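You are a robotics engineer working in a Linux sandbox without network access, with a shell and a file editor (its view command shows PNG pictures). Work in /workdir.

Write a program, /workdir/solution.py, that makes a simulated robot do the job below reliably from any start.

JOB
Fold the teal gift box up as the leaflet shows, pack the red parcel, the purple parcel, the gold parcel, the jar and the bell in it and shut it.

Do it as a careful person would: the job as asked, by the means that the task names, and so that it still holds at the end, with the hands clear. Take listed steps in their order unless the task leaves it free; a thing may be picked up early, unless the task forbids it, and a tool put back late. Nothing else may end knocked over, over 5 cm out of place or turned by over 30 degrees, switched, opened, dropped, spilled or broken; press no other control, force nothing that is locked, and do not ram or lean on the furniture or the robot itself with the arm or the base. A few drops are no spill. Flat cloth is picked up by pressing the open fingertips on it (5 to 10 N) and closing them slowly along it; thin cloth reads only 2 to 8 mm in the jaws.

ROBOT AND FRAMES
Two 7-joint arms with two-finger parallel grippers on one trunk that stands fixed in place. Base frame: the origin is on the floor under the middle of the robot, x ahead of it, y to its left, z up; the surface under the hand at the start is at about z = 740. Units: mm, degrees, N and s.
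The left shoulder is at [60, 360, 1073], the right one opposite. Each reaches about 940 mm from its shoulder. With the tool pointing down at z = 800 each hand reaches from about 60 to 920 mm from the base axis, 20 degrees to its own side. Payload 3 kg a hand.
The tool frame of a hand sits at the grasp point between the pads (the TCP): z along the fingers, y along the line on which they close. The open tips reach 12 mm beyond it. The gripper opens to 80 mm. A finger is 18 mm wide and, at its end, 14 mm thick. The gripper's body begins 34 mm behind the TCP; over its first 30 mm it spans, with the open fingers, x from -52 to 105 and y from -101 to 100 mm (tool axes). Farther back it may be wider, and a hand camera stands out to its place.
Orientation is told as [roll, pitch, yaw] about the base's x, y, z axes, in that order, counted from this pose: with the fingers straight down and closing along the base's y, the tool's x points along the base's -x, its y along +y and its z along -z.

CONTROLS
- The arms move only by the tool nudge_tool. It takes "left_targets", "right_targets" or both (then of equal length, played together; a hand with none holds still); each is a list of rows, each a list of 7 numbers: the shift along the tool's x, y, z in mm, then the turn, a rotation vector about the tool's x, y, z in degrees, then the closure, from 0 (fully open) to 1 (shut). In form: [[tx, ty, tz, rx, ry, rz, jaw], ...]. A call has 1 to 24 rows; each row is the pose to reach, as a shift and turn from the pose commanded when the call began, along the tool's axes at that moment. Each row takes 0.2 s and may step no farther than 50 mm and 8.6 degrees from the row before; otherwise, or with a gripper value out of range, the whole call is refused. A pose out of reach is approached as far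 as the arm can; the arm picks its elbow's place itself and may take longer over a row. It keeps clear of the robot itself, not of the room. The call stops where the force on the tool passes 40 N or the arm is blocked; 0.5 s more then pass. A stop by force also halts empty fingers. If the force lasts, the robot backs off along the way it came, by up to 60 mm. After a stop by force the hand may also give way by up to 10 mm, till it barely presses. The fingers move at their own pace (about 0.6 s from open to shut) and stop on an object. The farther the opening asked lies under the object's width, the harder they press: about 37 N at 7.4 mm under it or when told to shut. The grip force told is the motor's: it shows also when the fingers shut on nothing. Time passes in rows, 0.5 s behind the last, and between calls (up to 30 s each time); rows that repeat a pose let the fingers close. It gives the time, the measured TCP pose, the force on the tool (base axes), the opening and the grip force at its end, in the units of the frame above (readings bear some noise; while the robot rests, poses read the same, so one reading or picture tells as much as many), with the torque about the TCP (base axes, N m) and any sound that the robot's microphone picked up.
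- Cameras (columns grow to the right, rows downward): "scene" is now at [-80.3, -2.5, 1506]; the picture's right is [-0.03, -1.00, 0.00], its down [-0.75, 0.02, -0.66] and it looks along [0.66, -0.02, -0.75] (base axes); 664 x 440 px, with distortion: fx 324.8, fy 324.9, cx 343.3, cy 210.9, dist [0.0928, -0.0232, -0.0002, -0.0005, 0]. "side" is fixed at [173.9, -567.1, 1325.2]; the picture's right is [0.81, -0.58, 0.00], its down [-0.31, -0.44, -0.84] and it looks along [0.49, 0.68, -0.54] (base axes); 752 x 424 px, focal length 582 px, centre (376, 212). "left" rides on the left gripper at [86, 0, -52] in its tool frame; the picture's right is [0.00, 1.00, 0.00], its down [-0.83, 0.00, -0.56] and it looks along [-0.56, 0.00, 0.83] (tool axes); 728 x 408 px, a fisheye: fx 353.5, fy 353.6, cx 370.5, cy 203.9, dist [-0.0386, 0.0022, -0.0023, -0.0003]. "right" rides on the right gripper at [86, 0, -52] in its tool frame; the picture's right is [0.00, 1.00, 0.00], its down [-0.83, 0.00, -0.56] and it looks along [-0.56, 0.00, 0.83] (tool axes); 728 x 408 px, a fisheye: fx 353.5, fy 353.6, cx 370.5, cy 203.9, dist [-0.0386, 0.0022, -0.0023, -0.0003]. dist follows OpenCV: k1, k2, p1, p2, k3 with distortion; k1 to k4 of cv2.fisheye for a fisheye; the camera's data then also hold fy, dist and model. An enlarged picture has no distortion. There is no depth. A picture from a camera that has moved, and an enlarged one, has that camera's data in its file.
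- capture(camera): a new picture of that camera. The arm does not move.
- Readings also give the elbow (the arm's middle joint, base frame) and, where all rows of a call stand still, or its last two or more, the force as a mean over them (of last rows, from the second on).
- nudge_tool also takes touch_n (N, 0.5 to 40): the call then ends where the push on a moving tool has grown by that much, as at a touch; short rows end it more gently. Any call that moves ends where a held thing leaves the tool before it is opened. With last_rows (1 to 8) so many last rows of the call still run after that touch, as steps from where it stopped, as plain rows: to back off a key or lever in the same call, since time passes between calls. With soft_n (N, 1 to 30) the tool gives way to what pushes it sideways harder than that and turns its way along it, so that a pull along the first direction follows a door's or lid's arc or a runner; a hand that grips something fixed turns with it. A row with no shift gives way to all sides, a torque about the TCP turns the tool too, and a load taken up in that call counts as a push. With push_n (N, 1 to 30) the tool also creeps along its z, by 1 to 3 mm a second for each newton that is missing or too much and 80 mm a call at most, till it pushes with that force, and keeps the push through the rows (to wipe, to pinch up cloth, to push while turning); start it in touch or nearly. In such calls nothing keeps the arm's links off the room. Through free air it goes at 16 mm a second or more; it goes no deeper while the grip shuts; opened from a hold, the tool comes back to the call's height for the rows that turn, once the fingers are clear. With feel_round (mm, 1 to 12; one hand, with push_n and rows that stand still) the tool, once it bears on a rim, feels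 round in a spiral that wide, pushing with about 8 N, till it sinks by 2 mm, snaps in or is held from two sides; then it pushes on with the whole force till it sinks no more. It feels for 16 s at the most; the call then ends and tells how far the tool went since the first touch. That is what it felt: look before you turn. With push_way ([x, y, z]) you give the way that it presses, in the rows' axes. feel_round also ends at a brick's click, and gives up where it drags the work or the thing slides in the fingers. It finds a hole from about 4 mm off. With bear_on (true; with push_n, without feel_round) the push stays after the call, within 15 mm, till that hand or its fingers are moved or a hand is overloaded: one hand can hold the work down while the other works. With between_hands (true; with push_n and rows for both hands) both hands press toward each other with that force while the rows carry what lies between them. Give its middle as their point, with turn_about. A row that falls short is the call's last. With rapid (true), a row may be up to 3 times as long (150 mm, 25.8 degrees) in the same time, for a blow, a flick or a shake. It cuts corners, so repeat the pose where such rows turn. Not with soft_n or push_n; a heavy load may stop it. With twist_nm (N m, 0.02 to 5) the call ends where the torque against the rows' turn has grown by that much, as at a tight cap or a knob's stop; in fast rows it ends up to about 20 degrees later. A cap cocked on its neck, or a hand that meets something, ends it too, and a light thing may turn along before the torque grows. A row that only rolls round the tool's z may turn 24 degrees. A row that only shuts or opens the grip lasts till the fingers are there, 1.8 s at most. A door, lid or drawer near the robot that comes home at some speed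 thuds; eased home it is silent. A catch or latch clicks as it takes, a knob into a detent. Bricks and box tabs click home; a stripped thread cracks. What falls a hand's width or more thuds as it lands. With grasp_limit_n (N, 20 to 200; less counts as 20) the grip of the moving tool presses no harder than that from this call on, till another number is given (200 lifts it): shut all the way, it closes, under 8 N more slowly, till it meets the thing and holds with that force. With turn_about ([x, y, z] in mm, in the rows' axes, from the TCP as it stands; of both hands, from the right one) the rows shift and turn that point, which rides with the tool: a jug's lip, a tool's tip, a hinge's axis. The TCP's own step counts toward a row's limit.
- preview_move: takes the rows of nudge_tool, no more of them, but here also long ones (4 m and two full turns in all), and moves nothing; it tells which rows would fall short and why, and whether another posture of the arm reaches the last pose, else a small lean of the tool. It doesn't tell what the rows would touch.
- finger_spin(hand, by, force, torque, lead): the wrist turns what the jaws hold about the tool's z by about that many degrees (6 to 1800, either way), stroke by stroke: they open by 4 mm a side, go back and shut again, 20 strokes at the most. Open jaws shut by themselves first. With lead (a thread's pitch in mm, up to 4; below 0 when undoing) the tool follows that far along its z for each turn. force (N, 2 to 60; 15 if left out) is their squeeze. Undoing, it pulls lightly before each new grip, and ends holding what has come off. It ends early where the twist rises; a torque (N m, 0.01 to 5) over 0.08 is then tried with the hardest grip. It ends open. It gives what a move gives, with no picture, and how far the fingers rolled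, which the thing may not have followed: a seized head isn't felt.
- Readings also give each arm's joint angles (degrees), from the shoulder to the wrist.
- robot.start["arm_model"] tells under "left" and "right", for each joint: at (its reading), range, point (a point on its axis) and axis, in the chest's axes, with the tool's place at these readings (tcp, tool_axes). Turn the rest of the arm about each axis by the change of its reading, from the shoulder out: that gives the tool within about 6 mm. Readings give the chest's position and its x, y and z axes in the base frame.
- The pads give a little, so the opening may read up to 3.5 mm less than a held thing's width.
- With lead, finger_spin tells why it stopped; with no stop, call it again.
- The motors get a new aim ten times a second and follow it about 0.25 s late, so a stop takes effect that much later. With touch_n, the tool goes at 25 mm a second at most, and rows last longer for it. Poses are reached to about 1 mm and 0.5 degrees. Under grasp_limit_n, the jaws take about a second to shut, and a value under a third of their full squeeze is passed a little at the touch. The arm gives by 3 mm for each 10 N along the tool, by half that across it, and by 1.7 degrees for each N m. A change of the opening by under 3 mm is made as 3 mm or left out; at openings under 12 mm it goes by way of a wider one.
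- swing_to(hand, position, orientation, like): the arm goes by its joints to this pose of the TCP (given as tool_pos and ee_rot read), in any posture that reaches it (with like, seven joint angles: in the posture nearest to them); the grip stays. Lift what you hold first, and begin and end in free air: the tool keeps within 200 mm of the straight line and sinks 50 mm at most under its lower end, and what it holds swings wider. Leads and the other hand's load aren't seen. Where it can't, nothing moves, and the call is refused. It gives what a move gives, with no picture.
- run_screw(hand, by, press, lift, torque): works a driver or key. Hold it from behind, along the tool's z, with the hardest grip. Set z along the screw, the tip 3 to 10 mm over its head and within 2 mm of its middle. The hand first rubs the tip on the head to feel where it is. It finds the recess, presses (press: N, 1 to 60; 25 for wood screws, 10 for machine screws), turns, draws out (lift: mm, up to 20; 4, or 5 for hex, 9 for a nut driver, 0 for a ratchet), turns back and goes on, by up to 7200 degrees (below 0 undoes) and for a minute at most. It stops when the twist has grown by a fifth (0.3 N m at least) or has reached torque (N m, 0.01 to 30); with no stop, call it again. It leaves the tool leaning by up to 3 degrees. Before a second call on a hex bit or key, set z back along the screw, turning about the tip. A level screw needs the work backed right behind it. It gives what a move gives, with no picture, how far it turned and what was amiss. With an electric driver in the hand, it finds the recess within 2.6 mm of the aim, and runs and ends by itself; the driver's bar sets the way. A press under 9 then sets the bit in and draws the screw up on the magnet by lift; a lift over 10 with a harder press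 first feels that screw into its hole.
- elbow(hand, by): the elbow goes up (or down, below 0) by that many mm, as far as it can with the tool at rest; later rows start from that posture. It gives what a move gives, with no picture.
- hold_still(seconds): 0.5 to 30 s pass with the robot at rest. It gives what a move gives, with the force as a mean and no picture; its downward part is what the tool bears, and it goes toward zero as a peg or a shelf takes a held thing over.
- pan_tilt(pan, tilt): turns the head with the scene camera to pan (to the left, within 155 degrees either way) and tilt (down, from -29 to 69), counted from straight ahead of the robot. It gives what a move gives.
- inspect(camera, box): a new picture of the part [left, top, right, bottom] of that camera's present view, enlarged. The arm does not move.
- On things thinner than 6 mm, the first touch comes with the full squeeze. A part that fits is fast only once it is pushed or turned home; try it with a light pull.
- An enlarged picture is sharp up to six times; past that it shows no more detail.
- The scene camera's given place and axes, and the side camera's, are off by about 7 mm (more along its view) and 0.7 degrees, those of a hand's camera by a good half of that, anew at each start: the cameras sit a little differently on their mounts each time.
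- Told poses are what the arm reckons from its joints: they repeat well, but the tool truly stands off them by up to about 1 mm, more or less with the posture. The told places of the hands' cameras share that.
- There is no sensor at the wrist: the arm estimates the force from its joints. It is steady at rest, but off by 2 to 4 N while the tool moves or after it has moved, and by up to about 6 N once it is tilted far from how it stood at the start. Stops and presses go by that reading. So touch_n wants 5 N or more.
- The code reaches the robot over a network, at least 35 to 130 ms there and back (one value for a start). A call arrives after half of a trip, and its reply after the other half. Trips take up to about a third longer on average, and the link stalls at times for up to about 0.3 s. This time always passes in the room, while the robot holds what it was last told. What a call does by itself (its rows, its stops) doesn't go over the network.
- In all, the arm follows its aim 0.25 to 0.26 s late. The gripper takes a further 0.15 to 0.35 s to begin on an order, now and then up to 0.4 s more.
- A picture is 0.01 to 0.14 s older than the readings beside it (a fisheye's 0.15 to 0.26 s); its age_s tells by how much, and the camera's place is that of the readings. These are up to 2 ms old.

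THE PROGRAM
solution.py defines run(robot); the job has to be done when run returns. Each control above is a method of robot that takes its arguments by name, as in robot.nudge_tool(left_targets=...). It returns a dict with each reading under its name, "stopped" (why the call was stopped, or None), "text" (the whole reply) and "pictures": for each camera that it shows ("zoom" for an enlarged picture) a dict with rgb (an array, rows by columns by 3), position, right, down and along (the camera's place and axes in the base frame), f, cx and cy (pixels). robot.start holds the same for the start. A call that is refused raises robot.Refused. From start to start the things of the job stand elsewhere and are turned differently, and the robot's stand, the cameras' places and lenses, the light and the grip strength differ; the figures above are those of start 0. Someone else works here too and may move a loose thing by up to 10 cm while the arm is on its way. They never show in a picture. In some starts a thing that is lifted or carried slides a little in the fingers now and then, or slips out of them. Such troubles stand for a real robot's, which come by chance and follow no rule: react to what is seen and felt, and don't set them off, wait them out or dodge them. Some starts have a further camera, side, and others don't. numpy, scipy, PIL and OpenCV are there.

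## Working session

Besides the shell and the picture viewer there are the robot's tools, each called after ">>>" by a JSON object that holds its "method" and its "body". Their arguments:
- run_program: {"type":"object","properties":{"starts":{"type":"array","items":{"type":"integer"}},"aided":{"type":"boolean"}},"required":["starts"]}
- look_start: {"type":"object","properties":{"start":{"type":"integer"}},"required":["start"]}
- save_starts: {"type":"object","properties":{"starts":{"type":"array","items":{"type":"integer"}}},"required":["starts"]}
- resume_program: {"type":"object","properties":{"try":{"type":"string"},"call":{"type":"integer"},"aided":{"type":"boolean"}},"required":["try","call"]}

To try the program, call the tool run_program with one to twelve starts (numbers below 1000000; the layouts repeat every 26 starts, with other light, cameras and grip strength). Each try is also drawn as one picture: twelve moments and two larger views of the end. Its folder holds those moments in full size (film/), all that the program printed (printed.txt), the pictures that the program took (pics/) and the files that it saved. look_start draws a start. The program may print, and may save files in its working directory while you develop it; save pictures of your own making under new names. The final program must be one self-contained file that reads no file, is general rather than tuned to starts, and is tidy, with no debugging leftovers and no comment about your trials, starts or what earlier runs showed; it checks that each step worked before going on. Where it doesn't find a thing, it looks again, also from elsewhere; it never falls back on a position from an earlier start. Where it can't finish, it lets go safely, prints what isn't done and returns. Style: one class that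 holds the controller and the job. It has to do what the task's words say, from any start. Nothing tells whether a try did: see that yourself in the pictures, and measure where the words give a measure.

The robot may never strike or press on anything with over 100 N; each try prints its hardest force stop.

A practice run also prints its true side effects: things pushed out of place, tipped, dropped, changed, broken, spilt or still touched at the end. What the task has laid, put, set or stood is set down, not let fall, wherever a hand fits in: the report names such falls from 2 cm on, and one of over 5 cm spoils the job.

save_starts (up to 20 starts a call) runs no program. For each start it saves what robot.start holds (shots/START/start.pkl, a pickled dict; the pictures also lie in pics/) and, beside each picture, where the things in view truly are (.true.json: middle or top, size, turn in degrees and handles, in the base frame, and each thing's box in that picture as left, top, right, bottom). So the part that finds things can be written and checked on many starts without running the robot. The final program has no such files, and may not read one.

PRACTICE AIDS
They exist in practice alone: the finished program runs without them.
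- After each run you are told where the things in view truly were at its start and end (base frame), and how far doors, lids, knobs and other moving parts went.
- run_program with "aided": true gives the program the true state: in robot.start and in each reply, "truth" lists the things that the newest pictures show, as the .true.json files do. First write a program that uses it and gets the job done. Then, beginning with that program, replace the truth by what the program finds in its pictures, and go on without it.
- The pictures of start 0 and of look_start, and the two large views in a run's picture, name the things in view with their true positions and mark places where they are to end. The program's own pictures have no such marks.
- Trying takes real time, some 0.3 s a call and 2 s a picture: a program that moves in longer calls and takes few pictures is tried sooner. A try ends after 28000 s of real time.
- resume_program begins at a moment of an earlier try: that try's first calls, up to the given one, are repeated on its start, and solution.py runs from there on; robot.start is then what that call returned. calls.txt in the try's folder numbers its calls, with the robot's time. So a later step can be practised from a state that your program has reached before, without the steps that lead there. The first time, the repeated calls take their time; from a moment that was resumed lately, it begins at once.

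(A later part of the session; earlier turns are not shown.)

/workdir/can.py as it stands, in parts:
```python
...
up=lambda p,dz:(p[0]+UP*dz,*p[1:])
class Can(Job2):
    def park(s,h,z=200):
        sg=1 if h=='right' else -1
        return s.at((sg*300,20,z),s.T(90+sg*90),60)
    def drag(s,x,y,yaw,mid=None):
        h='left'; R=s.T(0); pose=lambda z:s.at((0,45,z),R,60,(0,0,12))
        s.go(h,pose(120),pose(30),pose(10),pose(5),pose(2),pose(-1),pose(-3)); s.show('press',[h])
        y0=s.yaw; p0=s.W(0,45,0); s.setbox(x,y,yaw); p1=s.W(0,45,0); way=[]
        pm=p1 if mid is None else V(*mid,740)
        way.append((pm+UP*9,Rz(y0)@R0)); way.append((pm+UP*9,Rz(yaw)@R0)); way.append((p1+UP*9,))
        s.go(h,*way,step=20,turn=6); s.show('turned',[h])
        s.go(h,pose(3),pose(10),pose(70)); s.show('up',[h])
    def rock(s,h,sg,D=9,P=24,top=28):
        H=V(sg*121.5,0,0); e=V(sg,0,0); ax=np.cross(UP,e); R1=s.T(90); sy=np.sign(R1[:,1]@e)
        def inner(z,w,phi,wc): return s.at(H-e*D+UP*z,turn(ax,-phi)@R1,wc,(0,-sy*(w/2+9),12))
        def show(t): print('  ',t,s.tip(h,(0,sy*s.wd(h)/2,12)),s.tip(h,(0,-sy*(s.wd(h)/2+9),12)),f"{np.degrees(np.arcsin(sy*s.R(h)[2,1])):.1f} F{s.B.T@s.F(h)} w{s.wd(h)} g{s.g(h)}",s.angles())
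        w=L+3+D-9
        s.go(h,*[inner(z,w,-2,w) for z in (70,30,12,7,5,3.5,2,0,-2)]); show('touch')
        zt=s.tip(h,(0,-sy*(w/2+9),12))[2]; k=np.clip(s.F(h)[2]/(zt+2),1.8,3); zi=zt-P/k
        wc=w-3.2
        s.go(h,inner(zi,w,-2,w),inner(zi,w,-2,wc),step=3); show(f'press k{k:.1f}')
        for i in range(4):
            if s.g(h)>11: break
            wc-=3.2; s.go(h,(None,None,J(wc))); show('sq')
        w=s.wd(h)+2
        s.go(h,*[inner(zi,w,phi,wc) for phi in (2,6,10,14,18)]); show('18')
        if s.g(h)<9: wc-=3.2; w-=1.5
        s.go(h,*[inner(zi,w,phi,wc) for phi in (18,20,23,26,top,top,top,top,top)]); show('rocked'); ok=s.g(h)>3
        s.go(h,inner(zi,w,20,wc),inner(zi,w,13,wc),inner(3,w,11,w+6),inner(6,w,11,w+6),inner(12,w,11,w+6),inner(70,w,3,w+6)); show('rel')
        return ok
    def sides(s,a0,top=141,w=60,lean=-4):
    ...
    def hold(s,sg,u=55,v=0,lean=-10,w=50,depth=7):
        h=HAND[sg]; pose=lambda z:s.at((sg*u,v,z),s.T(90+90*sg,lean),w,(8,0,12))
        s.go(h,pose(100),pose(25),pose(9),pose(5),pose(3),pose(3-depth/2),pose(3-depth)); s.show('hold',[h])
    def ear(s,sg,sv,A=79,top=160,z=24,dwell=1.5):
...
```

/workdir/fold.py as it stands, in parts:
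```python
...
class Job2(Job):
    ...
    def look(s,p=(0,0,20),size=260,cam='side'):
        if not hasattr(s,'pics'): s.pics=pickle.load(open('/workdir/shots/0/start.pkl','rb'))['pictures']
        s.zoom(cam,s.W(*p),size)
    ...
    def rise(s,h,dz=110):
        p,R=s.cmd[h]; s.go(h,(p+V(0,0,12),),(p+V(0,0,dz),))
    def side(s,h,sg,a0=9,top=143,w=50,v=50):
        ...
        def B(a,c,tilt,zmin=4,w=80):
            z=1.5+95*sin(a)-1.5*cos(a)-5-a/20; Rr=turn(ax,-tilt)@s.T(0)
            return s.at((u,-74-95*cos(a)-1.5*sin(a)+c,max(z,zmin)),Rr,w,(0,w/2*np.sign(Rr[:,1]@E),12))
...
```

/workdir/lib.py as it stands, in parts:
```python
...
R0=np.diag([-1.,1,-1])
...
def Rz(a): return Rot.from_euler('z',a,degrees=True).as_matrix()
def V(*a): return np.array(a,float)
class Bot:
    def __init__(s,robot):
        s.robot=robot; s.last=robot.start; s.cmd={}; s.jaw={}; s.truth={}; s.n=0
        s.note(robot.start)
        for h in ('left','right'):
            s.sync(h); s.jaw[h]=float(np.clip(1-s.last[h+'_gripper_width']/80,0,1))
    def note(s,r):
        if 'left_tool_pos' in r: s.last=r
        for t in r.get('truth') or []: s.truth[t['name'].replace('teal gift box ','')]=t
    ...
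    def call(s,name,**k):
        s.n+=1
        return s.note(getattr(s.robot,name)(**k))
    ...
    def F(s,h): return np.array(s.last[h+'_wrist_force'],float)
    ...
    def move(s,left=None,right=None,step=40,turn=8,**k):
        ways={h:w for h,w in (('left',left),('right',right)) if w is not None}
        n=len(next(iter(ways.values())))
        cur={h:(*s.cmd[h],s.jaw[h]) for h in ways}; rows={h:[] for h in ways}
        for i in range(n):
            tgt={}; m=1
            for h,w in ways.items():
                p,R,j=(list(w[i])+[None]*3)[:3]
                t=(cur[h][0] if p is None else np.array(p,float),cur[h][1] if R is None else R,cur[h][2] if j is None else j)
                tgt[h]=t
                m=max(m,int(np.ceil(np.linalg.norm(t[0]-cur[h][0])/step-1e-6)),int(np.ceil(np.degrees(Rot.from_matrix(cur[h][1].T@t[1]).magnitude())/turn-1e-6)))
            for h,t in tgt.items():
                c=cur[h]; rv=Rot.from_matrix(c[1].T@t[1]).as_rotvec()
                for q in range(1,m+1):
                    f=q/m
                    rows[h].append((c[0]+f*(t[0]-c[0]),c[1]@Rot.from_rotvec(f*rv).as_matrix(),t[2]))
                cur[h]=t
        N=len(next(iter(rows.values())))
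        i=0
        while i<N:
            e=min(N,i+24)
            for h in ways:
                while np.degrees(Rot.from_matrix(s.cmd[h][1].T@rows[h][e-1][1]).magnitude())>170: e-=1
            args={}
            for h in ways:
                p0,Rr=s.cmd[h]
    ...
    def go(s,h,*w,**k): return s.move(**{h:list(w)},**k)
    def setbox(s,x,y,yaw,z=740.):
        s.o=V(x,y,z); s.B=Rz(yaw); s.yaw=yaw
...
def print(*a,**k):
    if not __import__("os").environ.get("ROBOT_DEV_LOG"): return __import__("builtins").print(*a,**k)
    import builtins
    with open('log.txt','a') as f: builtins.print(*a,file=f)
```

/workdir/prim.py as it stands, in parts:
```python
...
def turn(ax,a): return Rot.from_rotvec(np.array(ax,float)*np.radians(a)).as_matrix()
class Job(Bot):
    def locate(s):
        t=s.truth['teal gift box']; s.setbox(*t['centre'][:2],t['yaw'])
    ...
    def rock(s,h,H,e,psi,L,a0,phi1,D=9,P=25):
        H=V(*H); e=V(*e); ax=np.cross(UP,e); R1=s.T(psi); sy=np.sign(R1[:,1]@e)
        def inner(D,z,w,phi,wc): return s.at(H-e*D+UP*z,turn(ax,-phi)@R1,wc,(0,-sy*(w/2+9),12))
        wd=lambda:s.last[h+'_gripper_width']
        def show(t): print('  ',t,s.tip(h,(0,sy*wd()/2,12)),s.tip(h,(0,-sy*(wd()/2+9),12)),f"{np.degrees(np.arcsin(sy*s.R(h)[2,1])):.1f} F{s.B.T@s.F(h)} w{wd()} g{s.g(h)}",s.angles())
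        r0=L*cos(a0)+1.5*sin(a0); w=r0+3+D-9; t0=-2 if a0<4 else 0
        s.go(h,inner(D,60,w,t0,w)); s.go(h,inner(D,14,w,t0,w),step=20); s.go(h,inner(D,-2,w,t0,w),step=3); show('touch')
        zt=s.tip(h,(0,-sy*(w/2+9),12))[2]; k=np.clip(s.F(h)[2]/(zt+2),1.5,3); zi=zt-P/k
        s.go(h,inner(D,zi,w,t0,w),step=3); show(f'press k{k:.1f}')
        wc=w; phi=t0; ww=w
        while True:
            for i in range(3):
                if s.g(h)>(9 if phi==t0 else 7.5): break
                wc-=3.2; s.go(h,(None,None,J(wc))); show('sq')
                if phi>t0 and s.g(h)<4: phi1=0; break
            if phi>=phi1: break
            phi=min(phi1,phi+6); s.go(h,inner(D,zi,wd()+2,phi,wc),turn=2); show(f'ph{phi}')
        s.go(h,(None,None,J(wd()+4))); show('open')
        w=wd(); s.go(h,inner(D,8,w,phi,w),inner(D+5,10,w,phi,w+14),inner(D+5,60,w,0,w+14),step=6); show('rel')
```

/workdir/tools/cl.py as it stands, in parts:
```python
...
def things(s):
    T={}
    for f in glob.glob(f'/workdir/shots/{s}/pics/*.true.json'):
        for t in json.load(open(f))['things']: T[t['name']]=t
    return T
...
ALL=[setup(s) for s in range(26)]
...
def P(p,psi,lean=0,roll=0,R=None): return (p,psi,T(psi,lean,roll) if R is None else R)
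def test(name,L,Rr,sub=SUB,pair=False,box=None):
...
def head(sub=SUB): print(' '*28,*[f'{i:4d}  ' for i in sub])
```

>>> {"method": "run_program", "body": {"starts": [0], "aided": true}}

```text
start 0: the program ran to its end; ended at 100 s after 53 calls; force stops 1, the hardest at 40 N; side effects: none; picture: runs/029_start0/film.png
truly, at the start (base frame, mm): teal gift box middle [568.0, 123.0, 741.0], turned 4.0 degrees; red parcel middle [501.0, -100.0, 757.0], turned 152.0 degrees; teal gift box inside top [568.0, 125.0, 743.0], turned 4.0 degrees; purple parcel middle [614.0, -102.0, 757.0], turned -93.0 degrees; gold parcel middle [708.0, -207.0, 757.0], turned -125.0 degrees; jar middle [551.0, -200.0, 756.0], turned 7.0 degrees; bell middle [725.0, -69.0, 757.0], turned 180.0 degrees; teal gift box right back ear middle [705.0, 229.0, 741.0], turned to 0.0 degrees (shut 90.0, open 0.0); red saddle middle [598.0, -345.0, 760.0], turned -5.0 degrees; teal gift box back wall middle [561.0, 220.0, 741.0], turned to -0.0 degrees (shut 90.0, open 0.0); teal gift box right lid wing middle [688.0, 323.0, 741.0], turned to 0.0 degrees (shut 90.0, open 0.0); teal gift box lid middle [555.0, 311.0, 741.0], turned to 0.0 degrees (shut 90.0, open 0.0); teal gift box right side middle [712.0, 133.0, 741.0], turned to 0.0 degrees (shut 90.0, open 0.0); wooden elephant middle [714.0, -452.0, 791.0], turned -86.0 degrees; red wheel with axle middle [598.0, -470.0, 768.0], turned -69.0 degrees; yellow seat middle [503.0, -345.0, 751.0], turned 3.0 degrees
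truly, at the end (base frame, mm): teal gift box middle [540.0, 143.0, 742.0], turned 2.0 degrees; red parcel middle [501.0, -100.0, 757.0], turned 152.0 degrees; teal gift box inside top [540.0, 145.0, 743.0], turned 2.0 degrees; purple parcel middle [614.0, -102.0, 757.0], turned -93.0 degrees; gold parcel middle [708.0, -207.0, 757.0], turned -125.0 degrees; jar middle [551.0, -200.0, 756.0], turned 7.0 degrees; bell middle [725.0, -69.0, 757.0], turned 180.0 degrees; teal gift box left back ear middle [393.0, 234.0, 742.0], turned to 0.3 degrees (shut 90.0, open 0.0); teal gift box left side middle [396.0, 138.0, 742.0], turned to 0.3 degrees (shut 90.0, open 0.0); teal gift box left lid wing middle [399.0, 329.0, 742.0], turned to 0.1 degrees (shut 90.0, open 0.0); teal gift box back wall middle [537.0, 240.0, 742.0], turned to -0.0 degrees (shut 90.0, open 0.0); teal gift box lid middle [533.0, 331.0, 741.0], turned to 0.0 degrees (shut 90.0, open 0.0); teal gift box left front ear middle [400.0, 39.0, 742.0], turned to 0.0 degrees (shut 90.0, open 0.0); teal gift box front wall middle [544.0, 46.0, 742.0], turned to 0.2 degrees (shut 90.0, open 0.0); teal gift box lid flap middle [530.0, 418.0, 741.0], turned to 0.0 degrees (shut 90.0, open 0.0); teal gift box wall top middle [545.0, 20.0, 742.0], turned to 0.0 degrees (shut 90.0, open 0.0)
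truly, parts that move: teal gift box right back ear turns from 90 (shut) to 0 (open) degrees: 0 at the start, 0 to 0.4 on the way, 0.4 at the end; teal gift box back wall turns from 90 (shut) to 0 (open) degrees: -0 at the start, -0 to 0.1 on the way, -0 at the end; teal gift box right lid wing turns from 90 (shut) to 0 (open) degrees: 0 at the start, 0 to 0.1 on the way, 0.1 at the end; teal gift box lid turns from 90 (shut) to 0 (open) degrees: 0 at the start, -0.1 to 0 on the way, 0 at the end; teal gift box right side turns from 90 (shut) to 0 (open) degrees: 0 at the start, 0 to 0.4 on the way, 0.4 at the end; teal gift box front wall turns from 90 (shut) to 0 (open) degrees: -0 at the start, -0 to 0.3 on the way, 0.2 at the end; teal gift box left side turns from 90 (shut) to 0 (open) degrees: 0 at the start, 0 to 0.3 on the way, 0.3 at the end; teal gift box left back ear turns from 90 (shut) to 0 (open) degrees: 0 at the start, 0 to 0.3 on the way, 0.3 at the end
```

```bash
cd /workdir; ./p
```

```text
/workdir/runs/029_start0
#1 press: l [ 0.7 45.2 15.7] F[-2.5  1.2 15.3] w59.9 ||  box[568.0, 123.0, 741.0] y4.0 t0
  stopped: stopped in row 21 (left hand): the force on the tool passed its limit at 40 N (the readings are from after the stop)
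#2 turned: l [-3.6 43.8 15.8] F[ 1.2 -0.7  0.5] w59.9 ||  box[536.0, 143.0, 741.0] y1.0 t0
#3 up: l [-1.1 44.9 80.6] F[1.2 1.  1. ] w59.9 ||  box[537.0, 143.0, 741.0] y1.0 t0
  SHORT right hand out of reach, approached as far as the arm can: row 1 (row 1: joint 7 at its end (1 is at the shoulder); short by 20.0 mm and 7.0 degrees)
  SHORT left hand out of reach, approached as far as the arm can: row 2 (row 2: joint 7 at its end (1 is at the shoulder); short by 4.0 mm and 4.0 degrees)
   touch [166.1   3.6  68. ] [109.3  -0.1  69.7] -1.8 F[0.  0.  1.1] w47.9 g0.2  box[537.0, 143.0, 741.0] y1.0 t0
  SHORT left hand out of reach, approached as far as the arm can: row 2 (row 2: joint 2, 7 at its end (1 is at the shoulder); short by 4.0 mm and 1.0 degrees)
   press k1.8 [164.9   2.4  65.5] [108.2  -1.3  67.2] -1.8 F[ 0.9 -0.9  0.4] w47.9 g0.0  box[537.0, 143.0, 741.0] y1.0 t0
   sq [161.5   2.   65.6] [111.7  -1.2  67.1] -1.8 F[ 1.  -0.8  0.5] w40.9 g0.1  box[537.0, 143.0, 741.0] y1.0 t0
   sq [160.1   2.   65.5] [113.1  -1.1  67. ] -1.8 F[ 0.9 -0.9  0.5] w38.1 g0.0  box[537.0, 143.0, 741.0] y1.0 t0
   sq [158.5   1.9  65.6] [114.6  -1.   66.9] -1.8 F[ 0.8 -0.9  0.5] w35.0 g0.1  box[537.0, 143.0, 741.0] y1.0 t0
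   sq [157.    1.8  65.6] [116.2  -0.9  66.9] -1.8 F[ 0.8 -0.8  0.4] w31.9 g0.0  box[537.0, 143.0, 741.0] y1.0 t0
   18 [147.5   0.9  80.1] [108.7  -1.8  67.3] 18.3 F[-0.5 -1.  -0.6] w31.9 g0.0  box[537.0, 143.0, 741.0] y1.0 t0
   rocked [142.4   0.6  86. ] [109.9  -1.7  68.4] 28.3 F[1.3 1.3 0.6] w28.0 g0.2  box[537.0, 143.0, 741.0] y1.0 t0
   rel [152.2   1.3  82.9] [105.3  -1.9  80.2] 3.3 F[ 0.4 -0.5  0.8] w38.1 g0.0  box[537.0, 143.0, 741.0] y1.0 t0
   touch [-172.5  -21.1    5.5] [-115.8  -17.1    7.9] -2.4 F[ 0.8 -0.6  2.6] w47.9 g0.0  box[537.0, 143.0, 741.0] y1.0 t0
   press k1.8 [-170.4  -20.7    1.9] [-117.5  -17.1    4.2] -2.5 F[-0.2  0.   1.9] w44.0 g0.0  box[537.0, 143.0, 741.0] y1.0 t0
   sq [-168.8  -20.6    2. ] [-119.1  -17.2    4. ] -2.4 F[-0.3 -0.1  1.8] w40.9 g0.0  box[537.0, 143.0, 741.0] y1.0 t0
   sq [-167.4  -20.6    2. ] [-120.5  -17.4    4. ] -2.5 F[-0.  -0.1  2. ] w38.1 g0.0  box[536.0, 143.0, 742.0] y1.0 t0
   sq [-166.   -20.5    2.2] [-122.2  -17.5    4. ] -2.4 F[-0.5 -0.4  2.5] w35.0 g0.0  box[537.0, 143.0, 742.0] y2.0 t0
   sq [-164.5  -20.4    2.3] [-123.7  -17.6    4.1] -2.4 F[-0.6 -0.4  2.2] w31.9 g0.4  box[538.0, 143.0, 741.0] y2.0 t0
   18 [-156.   -19.6   17.5] [-117.1  -17.     5.1] 17.6 F[0.7 0.2 3. ] w31.9 g0.0  box[540.0, 143.0, 741.0] y2.0 t0
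   rocked [-150.5  -18.8   22.9] [-118.1  -16.7    5.9] 27.7 F[-0.6 -0.7  2.5] w27.7 g0.1  box[540.0, 143.0, 741.0] y2.0 t0
   rel [-160.4  -19.9   81.9] [-113.8  -16.7   79.9] 2.5 F[-0.2  0.1  0.4] w37.8 g0.0  box[540.0, 143.0, 742.0] y2.0 t0
  SHORT right hand out of reach, approached as far as the arm can: row 1 (row 1: joint 7 at its end (1 is at the shoulder); short by 15.0 mm and 5.0 degrees)
#25 down: l [-147.5  -16.7   96.2] F[-0.3 -1.5  0.3] w59.9 | r [ 213.7 -154.6  224.9] F[ 1.6 -0.3 -2.5] w59.9 ||  box[540.0, 143.0, 742.0] y2.0 t0
  SHORT right hand out of reach, approached as far as the arm can: row 1 (row 1: joint 7 at its end (1 is at the shoulder); short by 23.0 mm and 6.0 degrees)
#26 45: l [-150.7  -15.    89. ] F[0.  0.9 1.2] w59.9 | r [ 212.8 -153.1  223.7] F[ 1.6  1.1 -3.9] w59.9 ||  box[540.0, 143.0, 742.0] y2.0 t0
  SHORT right hand out of reach, approached as far as the arm can: row 1 (row 1: joint 7 at its end (1 is at the shoulder); short by 23.0 mm and 6.0 degrees)
#27 top: l [-151.1  -13.4   83.8] F[ 0.6 -0.5  1.4] w59.9 | r [ 212.1 -153.   222.6] F[ 1.8  1.1 -4.3] w59.9 ||  box[540.0, 143.0, 742.0] y2.0 t0
#28 held: l [-150.7  -13.7   84.1] F[ 1.4 -0.5  1.7] w59.9 | r [ 212.1 -153.3  222.6] F[ 1.9  1.3 -4.5] w59.9 ||  box[540.0, 143.0, 742.0] y2.0 t0
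  SHORT right hand out of reach, approached as far as the arm can: row 1 (row 1: joint 7 at its end (1 is at the shoulder); short by 27.0 mm and 7.0 degrees)
#29 rel: l [-147.2  -12.6   79.4] F[0.3 0.7 1.5] w59.9 | r [ 211.1 -153.5  221.6] F[ 1.1  1.1 -3.8] w59.9 ||  box[540.0, 143.0, 742.0] y2.0 t0
  SHORT left hand out of reach, approached as far as the arm can: row 1 (row 1: joint 7 at its end (1 is at the shoulder); short by 12.0 mm and 7.0 degrees)
#30 hold: l [-145.8  -12.1   79.9] F[ 0.8 -0.3  0. ] w49.8 ||  box[540.0, 143.0, 742.0] y2.0 t0
  SHORT right hand out of reach, approached as far as the arm can: row 1 (row 1: joint 7 at its end (1 is at the shoulder); short by 8.0 mm and 0.0 degrees)
#32 115: r [ 213.2 -153.5  221.6] F[-1.1  0.7 -2.7] w56.0 ||  box[540.0, 143.0, 742.0] y2.0 t0
  SHORT right hand out of reach, approached as far as the arm can: row 1 (row 1: joint 7 at its end (1 is at the shoulder); short by 15.0 mm and 8.0 degrees)
#33 top g0.1: r [ 213.2 -153.5  221.6] F[-1.2  0.7 -2.6] w42.0 ||  box[540.0, 143.0, 742.0] y2.0 t0
  SHORT right hand out of reach, approached as far as the arm can: row 1 (row 1: joint 7 at its end (1 is at the shoulder); short by 16.0 mm and 0.0 degrees)
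#36 rel: r [ 211.9 -154.2  235.8] F[ 0.7  0.7 -2.2] w56.0 ||  box[540.0, 143.0, 742.0] y2.0 t0
#38 115: r [ 219.8 -218.5  235. ] F[ 0.7  1.  -0.2] w56.0 ||  box[540.0, 143.0, 742.0] y2.0 t0
#39 top g0.1: r [ 219.1 -243.2  234.9] F[ 0.9  2.  -1.9] w16.5 ||  box[540.0, 143.0, 742.0] y2.0 t0
#41 rel: r [ 230.3 -199.6  295.1] F[ 2.1  1.6 -4. ] w55.7 ||  box[540.0, 143.0, 742.0] y2.0 t0
#44 hold: r [ 262.8 -309.8  208.1] F[ 0.3  0.2 -1.7] w49.6 ||  box[540.0, 143.0, 742.0] y2.0 t0
  SHORT left hand out of reach, approached as far as the arm can: row 4 (row 4: the arm would meet the other arm; short by 8.0 mm and 2.0 degrees)
#45 115: l [-161.5 -116.5  108.8] F[0.2 0.8 0.2] w30.0 ||  box[540.0, 143.0, 742.0] y2.0 t0
#46 top g0.1: l [-114.2  -43.1   36.3] F[-0.1 -0.8  0.1] w16.8 ||  box[540.0, 143.0, 742.0] y2.0 t0
#48 rel: l [-121.8  -87.9   96. ] F[ 0.4  0.4 -0.1] w56.0 ||  box[540.0, 143.0, 742.0] y2.0 t0
#49 115: l [-124.5   67.6   36.1] F[-0.1  0.5  1.9] w56.0 ||  box[540.0, 143.0, 742.0] y2.0 t0
#50 top g0.0: l [-115.2   44.1   36.2] F[-1.  -1.4 -0.8] w16.8 ||  box[540.0, 143.0, 742.0] y2.0 t0
#52 rel: l [-121.8   89.3   95.9] F[ 1.6 -0.3  0.5] w55.7 ||  box[540.0, 143.0, 742.0] y2.0 t0
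```

```bash
cd /workdir
python3 - <<'E'
import re
t=open('lib.py').read()
old=t[t.index("            tgt={}; m=1"):t.index("        N=len(next")]
new='''            tgt={}; m=1; dec={}
            for h,w in ways.items():
                p,R,j=(list(w[i])+[None]*3)[:3]; c=cur[h]
                t=tgt[h]=(c[0] if p is None else np.array(p,float),c[1] if R is None else R,c[2] if j is None else j)
                dec[h]=a,b=split(c[1],h),split(t[1],h)
                m=max(m,int(np.ceil(np.linalg.norm(t[0]-c[0])/step-1e-6)),int(np.ceil(np.linalg.norm(a-b)/turn*1.02-1e-6)))
            for h,t in tgt.items():
                c=cur[h]; a,b=dec[h]
                for q in range(1,m+1):
                    f=q/m; rows[h].append((c[0]+f*(t[0]-c[0]),join(a+f*(b-a)),t[2]))
                cur[h]=t
'''
t=t.replace(old,new).replace("class Bot:",'''def split(R,h):
    up=-R[:,2]; ax=np.cross([0,0,1.],up); n=np.linalg.norm(ax); tilt=ax/max(n,1e-9)*np.degrees(np.arctan2(n,up[2]))
    M=Rot.from_rotvec(-tilt,degrees=True).as_matrix()@R@R0; mid=-60 if h=='left' else 70
    return V(tilt[0],tilt[1],(np.degrees(np.arctan2(M[1,0],M[0,0]))-mid+180)%360-180+mid)
def join(a): return Rot.from_rotvec([a[0],a[1],0],degrees=True).as_matrix()@Rz(a[2])@R0
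class Bot:''')
open('lib.py','w').write(t)
t=open('can.py').read()
old=t[t.index("    def drag"):t.index("    def rock")]
new='''    def move(s,soft=False,**k):
        r=super().move(**k)
        if not soft and (r['stopped'] or 'short by' in r['text']): s.show('ABORT'); raise Abort()
        return r
    def M(s,h): return s.B.T@np.array(s.last[h+'_moment'])*1000
    def drag(s,path):
        h='left'; R=s.T(0); pose=lambda z:s.at((143,64,z),R,80,(0,0,12))
        s.go(h,pose(120),pose(30),pose(12)); m0,f0=s.M(h),s.F(h)
        s.go(h,pose(7),pose(4),pose(2),pose(-1),pose(-3)); s.show(f'press M{s.M(h)-m0} F{s.F(h)-f0}',[h])
        cur=V(*s.o[:2],s.yaw)
        for q in path:
            way=[]; n=int(max(abs(q[2]-cur[2])/5,np.hypot(*(q-cur)[:2])/15))+1
            for x in np.linspace(cur,q,n+1)[1:]: s.setbox(*x); way.append(pose(-3))
            s.go(h,*way); s.show(f'at {q} M{s.M(h)}',[h]); cur=V(*q)
        s.go(h,pose(3),pose(10),pose(70)); s.show('up',[h])
'''
t=t.replace(old,new).replace("class Can(","class Abort(Exception): pass\nclass Can(")
open('can.py','w').write(t)
E
cat > solution.py <<'E'
import sys,os; sys.path.insert(0,'/workdir'); os.environ['ROBOT_DEV_LOG']='1'
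from can import *
def run(robot):
    try: main(Can(robot))
    except Abort: pass
def main(s):
    s.locate()
    s.drag([V(510,170,0),V(490,190,-30),V(475,205,-60),V(480,190,-90)]); s.locate()
    if abs(s.yaw+90)>12: return
    s.move(right=[s.park('right')])
    s.rock('left',1); s.locate(); s.rock('left',-1); s.locate()
    s.sides({1:s.ang('right side'),-1:s.ang('left side')}); s.locate()
    s.hold(-1); s.locate()
    s.ear(1,1); s.locate(); s.ear(1,-1); s.locate(); s.look()
    s.rise('left',70)
    s.hold(1); s.locate()
    s.ear(-1,-1); s.locate(); s.ear(-1,1); s.locate(); s.look()
E
cat > p <<'E'
#!/bin/bash
d=$(ls -d /workdir/runs/*/ | tail -1); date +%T; echo $d; cat $d/log.txt 2>/dev/null | cut -c1-${1:-260}; tail -5 $d/printed.txt | cut -c1-200
E
```

```text
(no output)
```

>>> {"method": "run_program", "body": {"starts": [0], "aided": true}}

```text
start 0: the program ran to its end; ended at 9 s after 5 calls; force stops 1, the hardest at 40 N; side effects: wish box right back ear is still touched; picture: runs/030_start0/film.png
truly, at the start (base frame, mm): teal gift box middle [568.0, 123.0, 741.0], turned 4.0 degrees; red parcel middle [501.0, -100.0, 757.0], turned 152.0 degrees; teal gift box inside top [568.0, 125.0, 743.0], turned 4.0 degrees; purple parcel middle [614.0, -102.0, 757.0], turned -93.0 degrees; gold parcel middle [708.0, -207.0, 757.0], turned -125.0 degrees; jar middle [551.0, -200.0, 756.0], turned 7.0 degrees; bell middle [725.0, -69.0, 757.0], turned 180.0 degrees; teal gift box right back ear middle [705.0, 229.0, 741.0], turned to 0.0 degrees (shut 90.0, open 0.0); red saddle middle [598.0, -345.0, 760.0], turned -5.0 degrees; teal gift box back wall middle [561.0, 220.0, 741.0], turned to -0.0 degrees (shut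 90.0, open 0.0); teal gift box right lid wing middle [688.0, 323.0, 741.0], turned to 0.0 degrees (shut 90.0, open 0.0); teal gift box lid middle [555.0, 311.0, 741.0], turned to 0.0 degrees (shut 90.0, open 0.0); teal gift box right side middle [712.0, 133.0, 741.0], turned to 0.0 degrees (shut 90.0, open 0.0); wooden elephant middle [714.0, -452.0, 791.0], turned -86.0 degrees; red wheel with axle middle [598.0, -470.0, 768.0], turned -69.0 degrees; yellow seat middle [503.0, -345.0, 751.0], turned 3.0 degrees
truly, at the end (base frame, mm): teal gift box middle [497.0, 125.0, 741.0], turned -10.0 degrees; red parcel middle [501.0, -100.0, 757.0], turned 152.0 degrees; teal gift box inside top [497.0, 127.0, 743.0], turned -10.0 degrees; purple parcel middle [613.0, -109.0, 757.0], turned -88.0 degrees; gold parcel middle [708.0, -207.0, 757.0], turned -125.0 degrees; jar middle [551.0, -200.0, 756.0], turned 7.0 degrees; bell middle [725.0, -69.0, 757.0], turned 180.0 degrees; teal gift box right side middle [639.0, 100.0, 741.0], turned to -0.0 degrees (shut 90.0, open 0.0); teal gift box right back ear middle [656.0, 194.0, 741.0], turned to 0.0 degrees (shut 90.0, open 0.0); teal gift box back wall middle [514.0, 221.0, 742.0], turned to 0.0 degrees (shut 90.0, open 0.0); teal gift box right front ear middle [621.0, 2.0, 742.0], turned to 0.3 degrees (shut 90.0, open 0.0); teal gift box right lid wing middle [663.0, 289.0, 742.0], turned to 0.0 degrees (shut 90.0, open 0.0); teal gift box front wall middle [479.0, 30.0, 742.0], turned to 0.1 degrees (shut 90.0, open 0.0); teal gift box lid middle [530.0, 311.0, 742.0], turned to -0.0 degrees (shut 90.0, open 0.0); teal gift box wall top middle [475.0, 5.0, 742.0], turned to 0.1 degrees (shut 90.0, open 0.0); teal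 gift box inner wall middle [470.0, -20.0, 742.0], turned to 0.0 degrees (shut 90.0, open 0.0)
truly, parts that move: teal gift box right back ear turns from 90 (shut) to 0 (open) degrees: 0 at the start, -0.1 to 0 on the way, 0 at the end; teal gift box back wall turns from 90 (shut) to 0 (open) degrees: -0 at the start, -0 to -0 on the way, 0 at the end; teal gift box right lid wing turns from 90 (shut) to 0 (open) degrees: 0 at the start, 0 to 0 on the way, 0 at the end; teal gift box lid turns from 90 (shut) to 0 (open) degrees: 0 at the start, 0 to 0 on the way, -0 at the end; teal gift box right side turns from 90 (shut) to 0 (open) degrees: 0 at the start, 0 to 0.1 on the way, -0 at the end; teal gift box right front ear turns from 90 (shut) to 0 (open) degrees: -0 at the start, -0 to 0.3 on the way, 0.3 at the end; teal gift box front wall turns from 90 (shut) to 0 (open) degrees: -0 at the start, -0 to 0.1 on the way, 0.1 at the end; teal gift box wall top turns from 90 (shut) to 0 (open) degrees: -0 at the start, -0 to 0.1 on the way, 0.1 at the end
```

```bash
cd /workdir && ./p
```

```text
15:39:03
/workdir/runs/030_start0/
#2 press M[178.7 117.8 100. ] F[-5.3  1.2 13.2]: l [144.   63.8  15.8] F[-4.   0.4 14.7] w79.8 ||  box[569.0, 123.0, 741.0] y4.0 t0
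#3 at [510. 170.   0.] M[320. 290. 210.]: l [146.3  62.8  15.6] F[ 5.1 -3.3 11.4] w79.8 ||  box[532.0, 147.0, 741.0] y6.0 t0
#4 at [490. 190. -30.] M[-224.2  -71.7  260. ]: l [144.7  68.   15.5] F[-1.3  4.2 14.6] w80.1 ||  box[511.0, 136.0, 741.0] y-6.0 t0
  stopped: stopped in row 5 (left hand): the force on the tool passed its limit at 40 N (the readings are from after the stop)
#5 ABORT: l [131.6 108.5  15.9] F[ 2.1 -0.5  0.8] w80.1 | r [ 504.6 -100.   267.8] F[ 0.5  0.2 -1.5] w80.1 ||  box[497.0, 125.0, 741.0] y-10.0 t0
```

```bash
cd /workdir && cat > solution.py <<'E'
import sys,os; sys.path.insert(0,'/workdir'); os.environ['ROBOT_DEV_LOG']='1'
from can import *
def run(robot):
    try: main(Can(robot))
    except Abort: pass
def main(s):
    h='left'
    def trial(u,v,z,d,n,roll=0,lean=0,w=80,**k):
        s.locate(); R=s.T(0,lean,roll); pose=lambda z:s.at((u,v,z),R,w,(0,0,12))
        s.go(h,pose(12),pose(7),pose(4),pose(2),pose(z)); f=s.F(h)[2]; m=s.M(h)
        c=V(*s.o[:2],s.yaw); p0=s.W(u,v,0); way=[]
        for x in np.linspace(0,1,n+1)[1:]:
            s.setbox(0,0,c[2]+x*d[2]); o=p0+V(d[0],d[1],0)*x-s.B@V(u,v,0); s.setbox(*o[:2],s.yaw); way.append(pose(z))
        r=s.move(left=way,soft=True,**k); want=V(*s.o[:2],s.yaw)-c; f2=s.F(h)
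        p=s.cmd[h][0].copy(); p[2]=765; s.go(h,(p,)); s.locate()
        print((u,v,z,d,n,lean,k),f'P{f:.0f} M{m} F{f2} want',want,'got',V(*s.o[:2],s.yaw)-c)
    s.locate(); s.go(h,s.at((0,20,60),s.T(0),80,(0,0,12)))
    trial(0,20,-3,(-10,38,0),10)
    trial(0,20,1,(10,38,0),10)
    trial(0,20,1,(10,-38,0),3)
    trial(0,20,0,(0,38,0),4,lean=15)
    trial(0,20,2,(0,-38,0),4,push_n=6)
    s.locate(); s.go(h,s.at((143,60,25),s.T(0),80,(0,0,12)))
    trial(143,60,-3,(0,0,-15),10)
    trial(143,60,0,(0,0,-15),10)
    trial(143,60,-3,(0,0,15),5)
E
```

```text
(no output)
```

>>> {"method": "run_program", "body": {"starts": [0], "aided": true}}

```text
start 0: the program ran to its end; ended at 39 s after 26 calls; force stops 1, the hardest at 40 N; side effects: none; picture: runs/031_start0/film.png
truly, at the start (base frame, mm): teal gift box middle [568.0, 123.0, 741.0], turned 4.0 degrees; red parcel middle [501.0, -100.0, 757.0], turned 152.0 degrees; teal gift box inside top [568.0, 125.0, 743.0], turned 4.0 degrees; purple parcel middle [614.0, -102.0, 757.0], turned -93.0 degrees; gold parcel middle [708.0, -207.0, 757.0], turned -125.0 degrees; jar middle [551.0, -200.0, 756.0], turned 7.0 degrees; bell middle [725.0, -69.0, 757.0], turned 180.0 degrees; teal gift box right back ear middle [705.0, 229.0, 741.0], turned to 0.0 degrees (shut 90.0, open 0.0); red saddle middle [598.0, -345.0, 760.0], turned -5.0 degrees; teal gift box back wall middle [561.0, 220.0, 741.0], turned to -0.0 degrees (shut 90.0, open 0.0); teal gift box right lid wing middle [688.0, 323.0, 741.0], turned to 0.0 degrees (shut 90.0, open 0.0); teal gift box lid middle [555.0, 311.0, 741.0], turned to 0.0 degrees (shut 90.0, open 0.0); teal gift box right side middle [712.0, 133.0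, 741.0], turned to 0.0 degrees (shut 90.0, open 0.0); wooden elephant middle [714.0, -452.0, 791.0], turned -86.0 degrees; red wheel with axle middle [598.0, -470.0, 768.0], turned -69.0 degrees; yellow seat middle [503.0, -345.0, 751.0], turned 3.0 degrees
truly, at the end (base frame, mm): teal gift box middle [572.0, 171.0, 742.0], turned -5.0 degrees; red parcel middle [501.0, -100.0, 757.0], turned 152.0 degrees; teal gift box inside top [573.0, 173.0, 743.0], turned -5.0 degrees; purple parcel middle [614.0, -102.0, 757.0], turned -93.0 degrees; gold parcel middle [708.0, -207.0, 757.0], turned -125.0 degrees; jar middle [551.0, -200.0, 756.0], turned 7.0 degrees; bell middle [725.0, -69.0, 757.0], turned 180.0 degrees; teal gift box right back ear middle [724.0, 255.0, 742.0], turned to 0.0 degrees (shut 90.0, open 0.0); teal gift box right side middle [716.0, 159.0, 741.0], turned to -0.0 degrees (shut 90.0, open 0.0); teal gift box right lid wing middle [722.0, 351.0, 742.0], turned to 0.0 degrees (shut 90.0, open 0.0); teal gift box back wall middle [581.0, 268.0, 741.0], turned to -0.0 degrees (shut 90.0, open 0.0); teal gift box right front ear middle [707.0, 60.0, 742.0], turned to 0.2 degrees (shut 90.0, open 0.0); teal gift box lid middle [588.0, 359.0, 742.0], turned to 0.0 degrees (shut 90.0, open 0.0); wish box leaflet middle [924.0, 187.0, 873.0], turned -78.0 degrees; teal gift box front wall middle [564.0, 75.0, 742.0], turned to 0.1 degrees (shut 90.0, open 0.0); teal gift box wall top middle [562.0, 49.0, 742.0], turned to 0.0 degrees (shut 90.0, open 0.0)
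truly, parts that move: teal gift box right back ear turns from 90 (shut) to 0 (open) degrees: 0 at the start, 0 to 0.2 on the way, 0 at the end; teal gift box back wall turns from 90 (shut) to 0 (open) degrees: -0 at the start, -0 to 0.1 on the way, -0 at the end; teal gift box right lid wing turns from 90 (shut) to 0 (open) degrees: 0 at the start, 0 to 0 on the way, 0 at the end; teal gift box lid turns from 90 (shut) to 0 (open) degrees: 0 at the start, 0 to 0 on the way, 0 at the end; teal gift box right side turns from 90 (shut) to 0 (open) degrees: 0 at the start, 0 to 0.1 on the way, -0 at the end; teal gift box front wall turns from 90 (shut) to 0 (open) degrees: -0 at the start, -0 to 0.2 on the way, 0.1 at the end; teal gift box wall top turns from 90 (shut) to 0 (open) degrees: -0 at the start, -0 to -0 on the way, 0 at the end; teal gift box left side turns from 90 (shut) to 0 (open) degrees: 0 at the start, 0 to 0.2 on the way, 0.2 at the end
```

```bash
cd /workdir && ./p
```

```text
15:41:23
/workdir/runs/031_start0/
(0, 20, -3, (-10, 38, 0), 10, 0, {}) P15 M[ 41.1 157.5 290. ] F[ 1.4 -4.8 14.2] want [-10.  38.   0.] got [-5. 19.  0.]
(0, 20, 1, (10, 38, 0), 10, 0, {}) P8 M[ -58.2 -116.2  150. ] F[-2.1 -3.4  9.5] want [10. 38.  0.] got [ 7. 15. -1.]
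  stopped: stopped in row 3 (left hand): the force on the tool passed its limit at 40 N (the readings are from after the stop)
(0, 20, 1, (10, -38, 0), 3, 0, {}) P4 M[-304.4  306.4  410. ] F[-0.6  1.2  3.3] want [ 10. -38.   0.] got [  5. -13.   1.]
(0, 20, 0, (0, 38, 0), 4, 15, {}) P17 M[ -88.9 -124.1  320. ] F[-0.6 -5.5 11.3] want [ 0. 38.  0.] got [ 2. 20.  0.]
(0, 20, 2, (0, -38, 0), 4, 0, {'push_n': 6}) P5 M[166.6  88.6 130. ] F[-0.6  1.3  6.7] want [  0. -38.   0.] got [  1. -14.   0.]
(143, 60, -3, (0, 0, -15), 10, 0, {}) P13 M[-69.3 155.2  80. ] F[-4.3 -0.8 15.3] want [-13.4  38.2 -15. ] got [ -9.  25. -11.]
(143, 60, 0, (0, 0, -15), 10, 0, {}) P10 M[-163.9  -60.4  160. ] F[0.1 1.4 7.9] want [ -5.8  40.1 -15. ] got [-4. 18. -6.]
(143, 60, -3, (0, 0, 15), 5, 0, {}) P16 M[-28.5 301.3 110. ] F[-0.4  1.6 13.8] want [ 12.  -38.7  15. ] got [  7. -22.   8.]
```

```bash
cd /workdir
cat > /tmp/t5.py <<'E'
exec(open('/workdir/tools/cl.py').read())
for b,arms in ALL:
    t=things(b.s)['teal gift box']; b.orig=(*t['centre'][:2],t['yaw'])
sub=(21,7,25,16,4,20,0,1,11,12,15,13,19,9,18)
head(sub); print(' '*28,*[f'{ALL[i][0].orig[2]:4.0f}  ' for i in sub])
def push(sg,v,ln): return [P((-141,v,15),90*sg,0),P((-115,v,40),90*sg,ln),P((-88,v,37),90*sg,ln)]
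for hu in (-60,-20):
  for ln in (-8,-14):
    test(f'Lpush Rhold u{hu} {ln}',push(-1,52,ln),[P((hu,-58,15),90,-8)],sub)
for hu in (-60,-20):
  for ln in (-8,-14):
    test(f'Rpush Lhold u{hu} {ln}',[P((hu,58,15),-90,-14)],push(1,-52,ln),sub)
E
python3 /tmp/t5.py
```

```text
                               21      7     25     16      4     20      0      1     11     12     15     13     19      9     18  
                              -29    -28    -13     -5     -1     -1      4      4      8     14     17     19     23     27     28  
Lpush Rhold u-60 -8            16     16     16     16     16     16     16      3r    16     16      8     16l    -7r    11      2  
Lpush Rhold u-60 -14           23     23     23     23     23     23     23     15r    23     23      8     23l    -7r    11      2  
Lpush Rhold u-20 -8            38     38     38     38     17     15r    38     23r    30     17r    -8r    37l     1r    -1     -9  
Lpush Rhold u-20 -14           38     38     38     38     27     25r    38     34r    30     19r    -8r    38l     1r    -1     -9  
Rpush Lhold u-60 -8           -35    -37    -25     12    -26     -8     21    -15     21     -1     21     21     21     21     21  
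Rpush Lhold u-60 -14          -35    -37    -25     12    -26     -8     28    -15     28     -1     28     28     28     28     28  
Rpush Lhold u-20 -8           -18    -17    -17      2    -17     -7     35    -12     23     -5     25     44     29     44     44  
Rpush Lhold u-20 -14          -18    -17    -17      2    -17     -7     35    -12     23     -5     25     44     29     44     44  
```

```bash
cd /workdir && python3 - <<'E'
t=open('can.py').read()
a=t.index("    def drag"); b=t.index("    def rock")
t=t[:a]+'''    def carry(s,path,A=79):
        h='left'; R=turn((0,1,0),A-90)@s.T(-90)
        pose=lambda z,w:s.at((-121.5-z*cos(A),45,z),R,w,(0,0,12))
        s.go(h,pose(100,36),pose(24,36),pose(24,0)); s.show('pinch',[h])
        cur=V(*s.o[:2],s.yaw); way=[up(pose(24,0),3)]
        for q in path:
            n=int(max(abs(q[2]-cur[2])/6,np.hypot(*(q-cur)[:2])/20))+1
            for x in np.linspace(cur,q,n+1)[1:]: s.setbox(*x); way.append(up(pose(24,0),3))
            cur=q
        s.go(h,*way,pose(24,0),pose(24,0)); s.show('carried',[h])
        s.go(h,pose(24,30)); s.go(h,pose(90,30)); s.show('up',[h])
    def side(s,h,sg,a0,v,top=142,lean=-12):
        def push(a,out=0):
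            a=max(a,a0); c=min(6,2.2/sin(min(a,90)))-out; w=50 if a<60 else 30 if a<85 else 20
            if a<90: r,z=L*cos(a)+1.5*sin(a),max(3.5,1.5+L*sin(a)-1.5*cos(a)-6-a/25)
            else: r,z=(L-9)*cos(a)+1.5*sin(a),1.5+(L-9)*sin(a)-1.5*cos(a)
            if a>90: z-=c*sin(a-90)/2; c*=cos(a-90)
            R=turn((0,sg,0),2)@s.T(-90*np.sign(v),lean*min(1,max(0,a-a0)/50))
            return s.at((sg*(121.5+r-c),v,z),R,w,(0,w/2*np.sign(R[0,1]*sg),12))
        s.go(h,*[up(push(0,13),dz) for dz in (90,25,8,2,0)],push(0,7),push(0,3),*[push(a) for a in (a0,a0+4,a0+9,a0+15,38,46)]); s.show('45',[h])
        s.go(h,*[push(a) for a in np.linspace(55,top,10)]); s.show('top',[h])
        s.call('hold_still',seconds=4)
        s.go(h,push(120),push(100),push(86,3),push(86,14),up(push(86,14),70)); s.show('rel',[h])
    def press(s,h,u,v,psi,lean=-10,w=50,depth=7):
        pose=lambda z:s.at((u,v,z),s.T(psi,lean),w,(8,0,12))
        s.go(h,pose(100),pose(25),pose(9),pose(5),pose(3),pose(3-depth/2),pose(3-depth)); s.show('hold',[h])
'''+t[b:]
t=t.replace("def rock(s,h,sg,D=9,P=24,top=28):","def rock(s,h,sg,psi,D=9,P=24,top=28):").replace("R1=s.T(90); sy=np.sign(R1[:,1]@e)","R1=s.T(psi); sy=np.sign(R1[:,1]@e)")
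open('can.py','w').write(t)
E
cat > solution.py <<'E'
import sys,os; sys.path.insert(0,'/workdir'); os.environ['ROBOT_DEV_LOG']='1'
from can import *
def run(robot):
    try: main(Can(robot))
    except Abort: pass
def main(s):
    s.locate()
    s.rock('left',-1,-90); s.locate()
    s.go('left',s.at((-150,70,110),s.T(-90,-10),50))
    s.press('right',-60,-58,90,-8); s.locate()
    s.side('left',-1,s.ang('left side'),52)
    s.rise('right',110); s.go('right',s.at((-60,-300,200),s.T(90),60)); s.locate()
    s.carry([V(510,180,0),V(490,195,-30),V(475,205,-60),V(480,190,-90)]); s.locate()
    s.move(right=[s.park('right')])
    s.rock('left',1,90); s.locate()
    s.press('left',-55,15,0); s.locate()
    s.side('right',1,s.ang('right side'),-35); s.locate()
    s.ear(1,-1); s.locate(); s.ear(1,1); s.locate(); s.look()
    s.rise('left',70); s.go('left',s.at((-140,0,110),s.T(45),50))
    s.press('right',55,0,180); s.locate()
    s.ear(-1,1); s.locate(); s.ear(-1,-1); s.locate(); s.look()
E
```

```text
(no output)
```

>>> {"method": "run_program", "body": {"starts": [0], "aided": true}}

```text
start 0: the program ran to its end; ended at 45 s after 17 calls; force stops 0; side effects: wish box left side is still touched; picture: runs/032_start0/film.png
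truly, at the start (base frame, mm): teal gift box middle [568.0, 123.0, 741.0], turned 4.0 degrees; red parcel middle [501.0, -100.0, 757.0], turned 152.0 degrees; teal gift box inside top [568.0, 125.0, 743.0], turned 4.0 degrees; purple parcel middle [614.0, -102.0, 757.0], turned -93.0 degrees; gold parcel middle [708.0, -207.0, 757.0], turned -125.0 degrees; jar middle [551.0, -200.0, 756.0], turned 7.0 degrees; bell middle [725.0, -69.0, 757.0], turned 180.0 degrees; teal gift box right back ear middle [705.0, 229.0, 741.0], turned to 0.0 degrees (shut 90.0, open 0.0); red saddle middle [598.0, -345.0, 760.0], turned -5.0 degrees; teal gift box back wall middle [561.0, 220.0, 741.0], turned to -0.0 degrees (shut 90.0, open 0.0); teal gift box right lid wing middle [688.0, 323.0, 741.0], turned to 0.0 degrees (shut 90.0, open 0.0); teal gift box lid middle [555.0, 311.0, 741.0], turned to 0.0 degrees (shut 90.0, open 0.0); teal gift box right side middle [712.0, 133.0, 741.0], turned to 0.0 degrees (shut 90.0, open 0.0); wooden elephant middle [714.0, -452.0, 791.0], turned -86.0 degrees; red wheel with axle middle [598.0, -470.0, 768.0], turned -69.0 degrees; yellow seat middle [503.0, -345.0, 751.0], turned 3.0 degrees
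truly, at the end (base frame, mm): teal gift box middle [481.0, 189.0, 741.0], turned -87.0 degrees; red parcel middle [501.0, -100.0, 757.0], turned 152.0 degrees; teal gift box inside top [482.0, 189.0, 743.0], turned -87.0 degrees; purple parcel middle [608.0, -117.0, 757.0], turned -95.0 degrees; gold parcel middle [708.0, -207.0, 757.0], turned -125.0 degrees; jar middle [551.0, -200.0, 756.0], turned 7.0 degrees; bell middle [726.0, -70.0, 757.0], turned -179.0 degrees; teal gift box left side middle [475.0, 315.0, 764.0], turned to 77.7 degrees (shut 90.0, open 0.0); teal gift box left back ear middle [571.0, 320.0, 763.0], turned to 0.1 degrees (shut 90.0, open 0.0); teal gift box left front ear middle [376.0, 311.0, 764.0], turned to 0.0 degrees (shut 90.0, open 0.0); teal gift box back wall middle [577.0, 194.0, 741.0], turned to 0.2 degrees (shut 90.0, open 0.0); teal gift box left lid wing middle [665.0, 332.0, 742.0], turned to 0.1 degrees (shut 90.0, open 0.0); teal gift box front wall middle [384.0, 185.0, 742.0], turned to 0.1 degrees (shut 90.0, open 0.0); teal gift box lid middle [669.0, 198.0, 742.0], turned to -0.1 degrees (shut 90.0, open 0.0); teal gift box wall top middle [358.0, 184.0, 742.0], turned to 0.0 degrees (shut 90.0, open 0.0); teal gift box inner wall middle [333.0, 182.0, 742.0], turned to 0.0 degrees (shut 90.0, open 0.0)
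truly, parts that move: teal gift box right back ear turns from 90 (shut) to 0 (open) degrees: 0 at the start, 0 to 0 on the way, 0 at the end; teal gift box back wall turns from 90 (shut) to 0 (open) degrees: -0 at the start, -0.1 to 0.2 on the way, 0.2 at the end; teal gift box right lid wing turns from 90 (shut) to 0 (open) degrees: 0 at the start, 0 to 0 on the way, 0 at the end; teal gift box lid turns from 90 (shut) to 0 (open) degrees: 0 at the start, -0.1 to 0 on the way, -0.1 at the end; teal gift box right side turns from 90 (shut) to 0 (open) degrees: 0 at the start, 0 to 0 on the way, 0 at the end; teal gift box left side turns from 90 (shut) to 0 (open) degrees: 0 at the start, 0 to 97.9 on the way, 77.7 at the end; teal gift box left back ear turns from 90 (shut) to 0 (open) degrees: 0 at the start, 0 to 0.1 on the way, 0.1 at the end; teal gift box left front ear turns from 90 (shut) to 0 (open) degrees: 0 at the start, 0 to 0 on the way, 0 at the end
```

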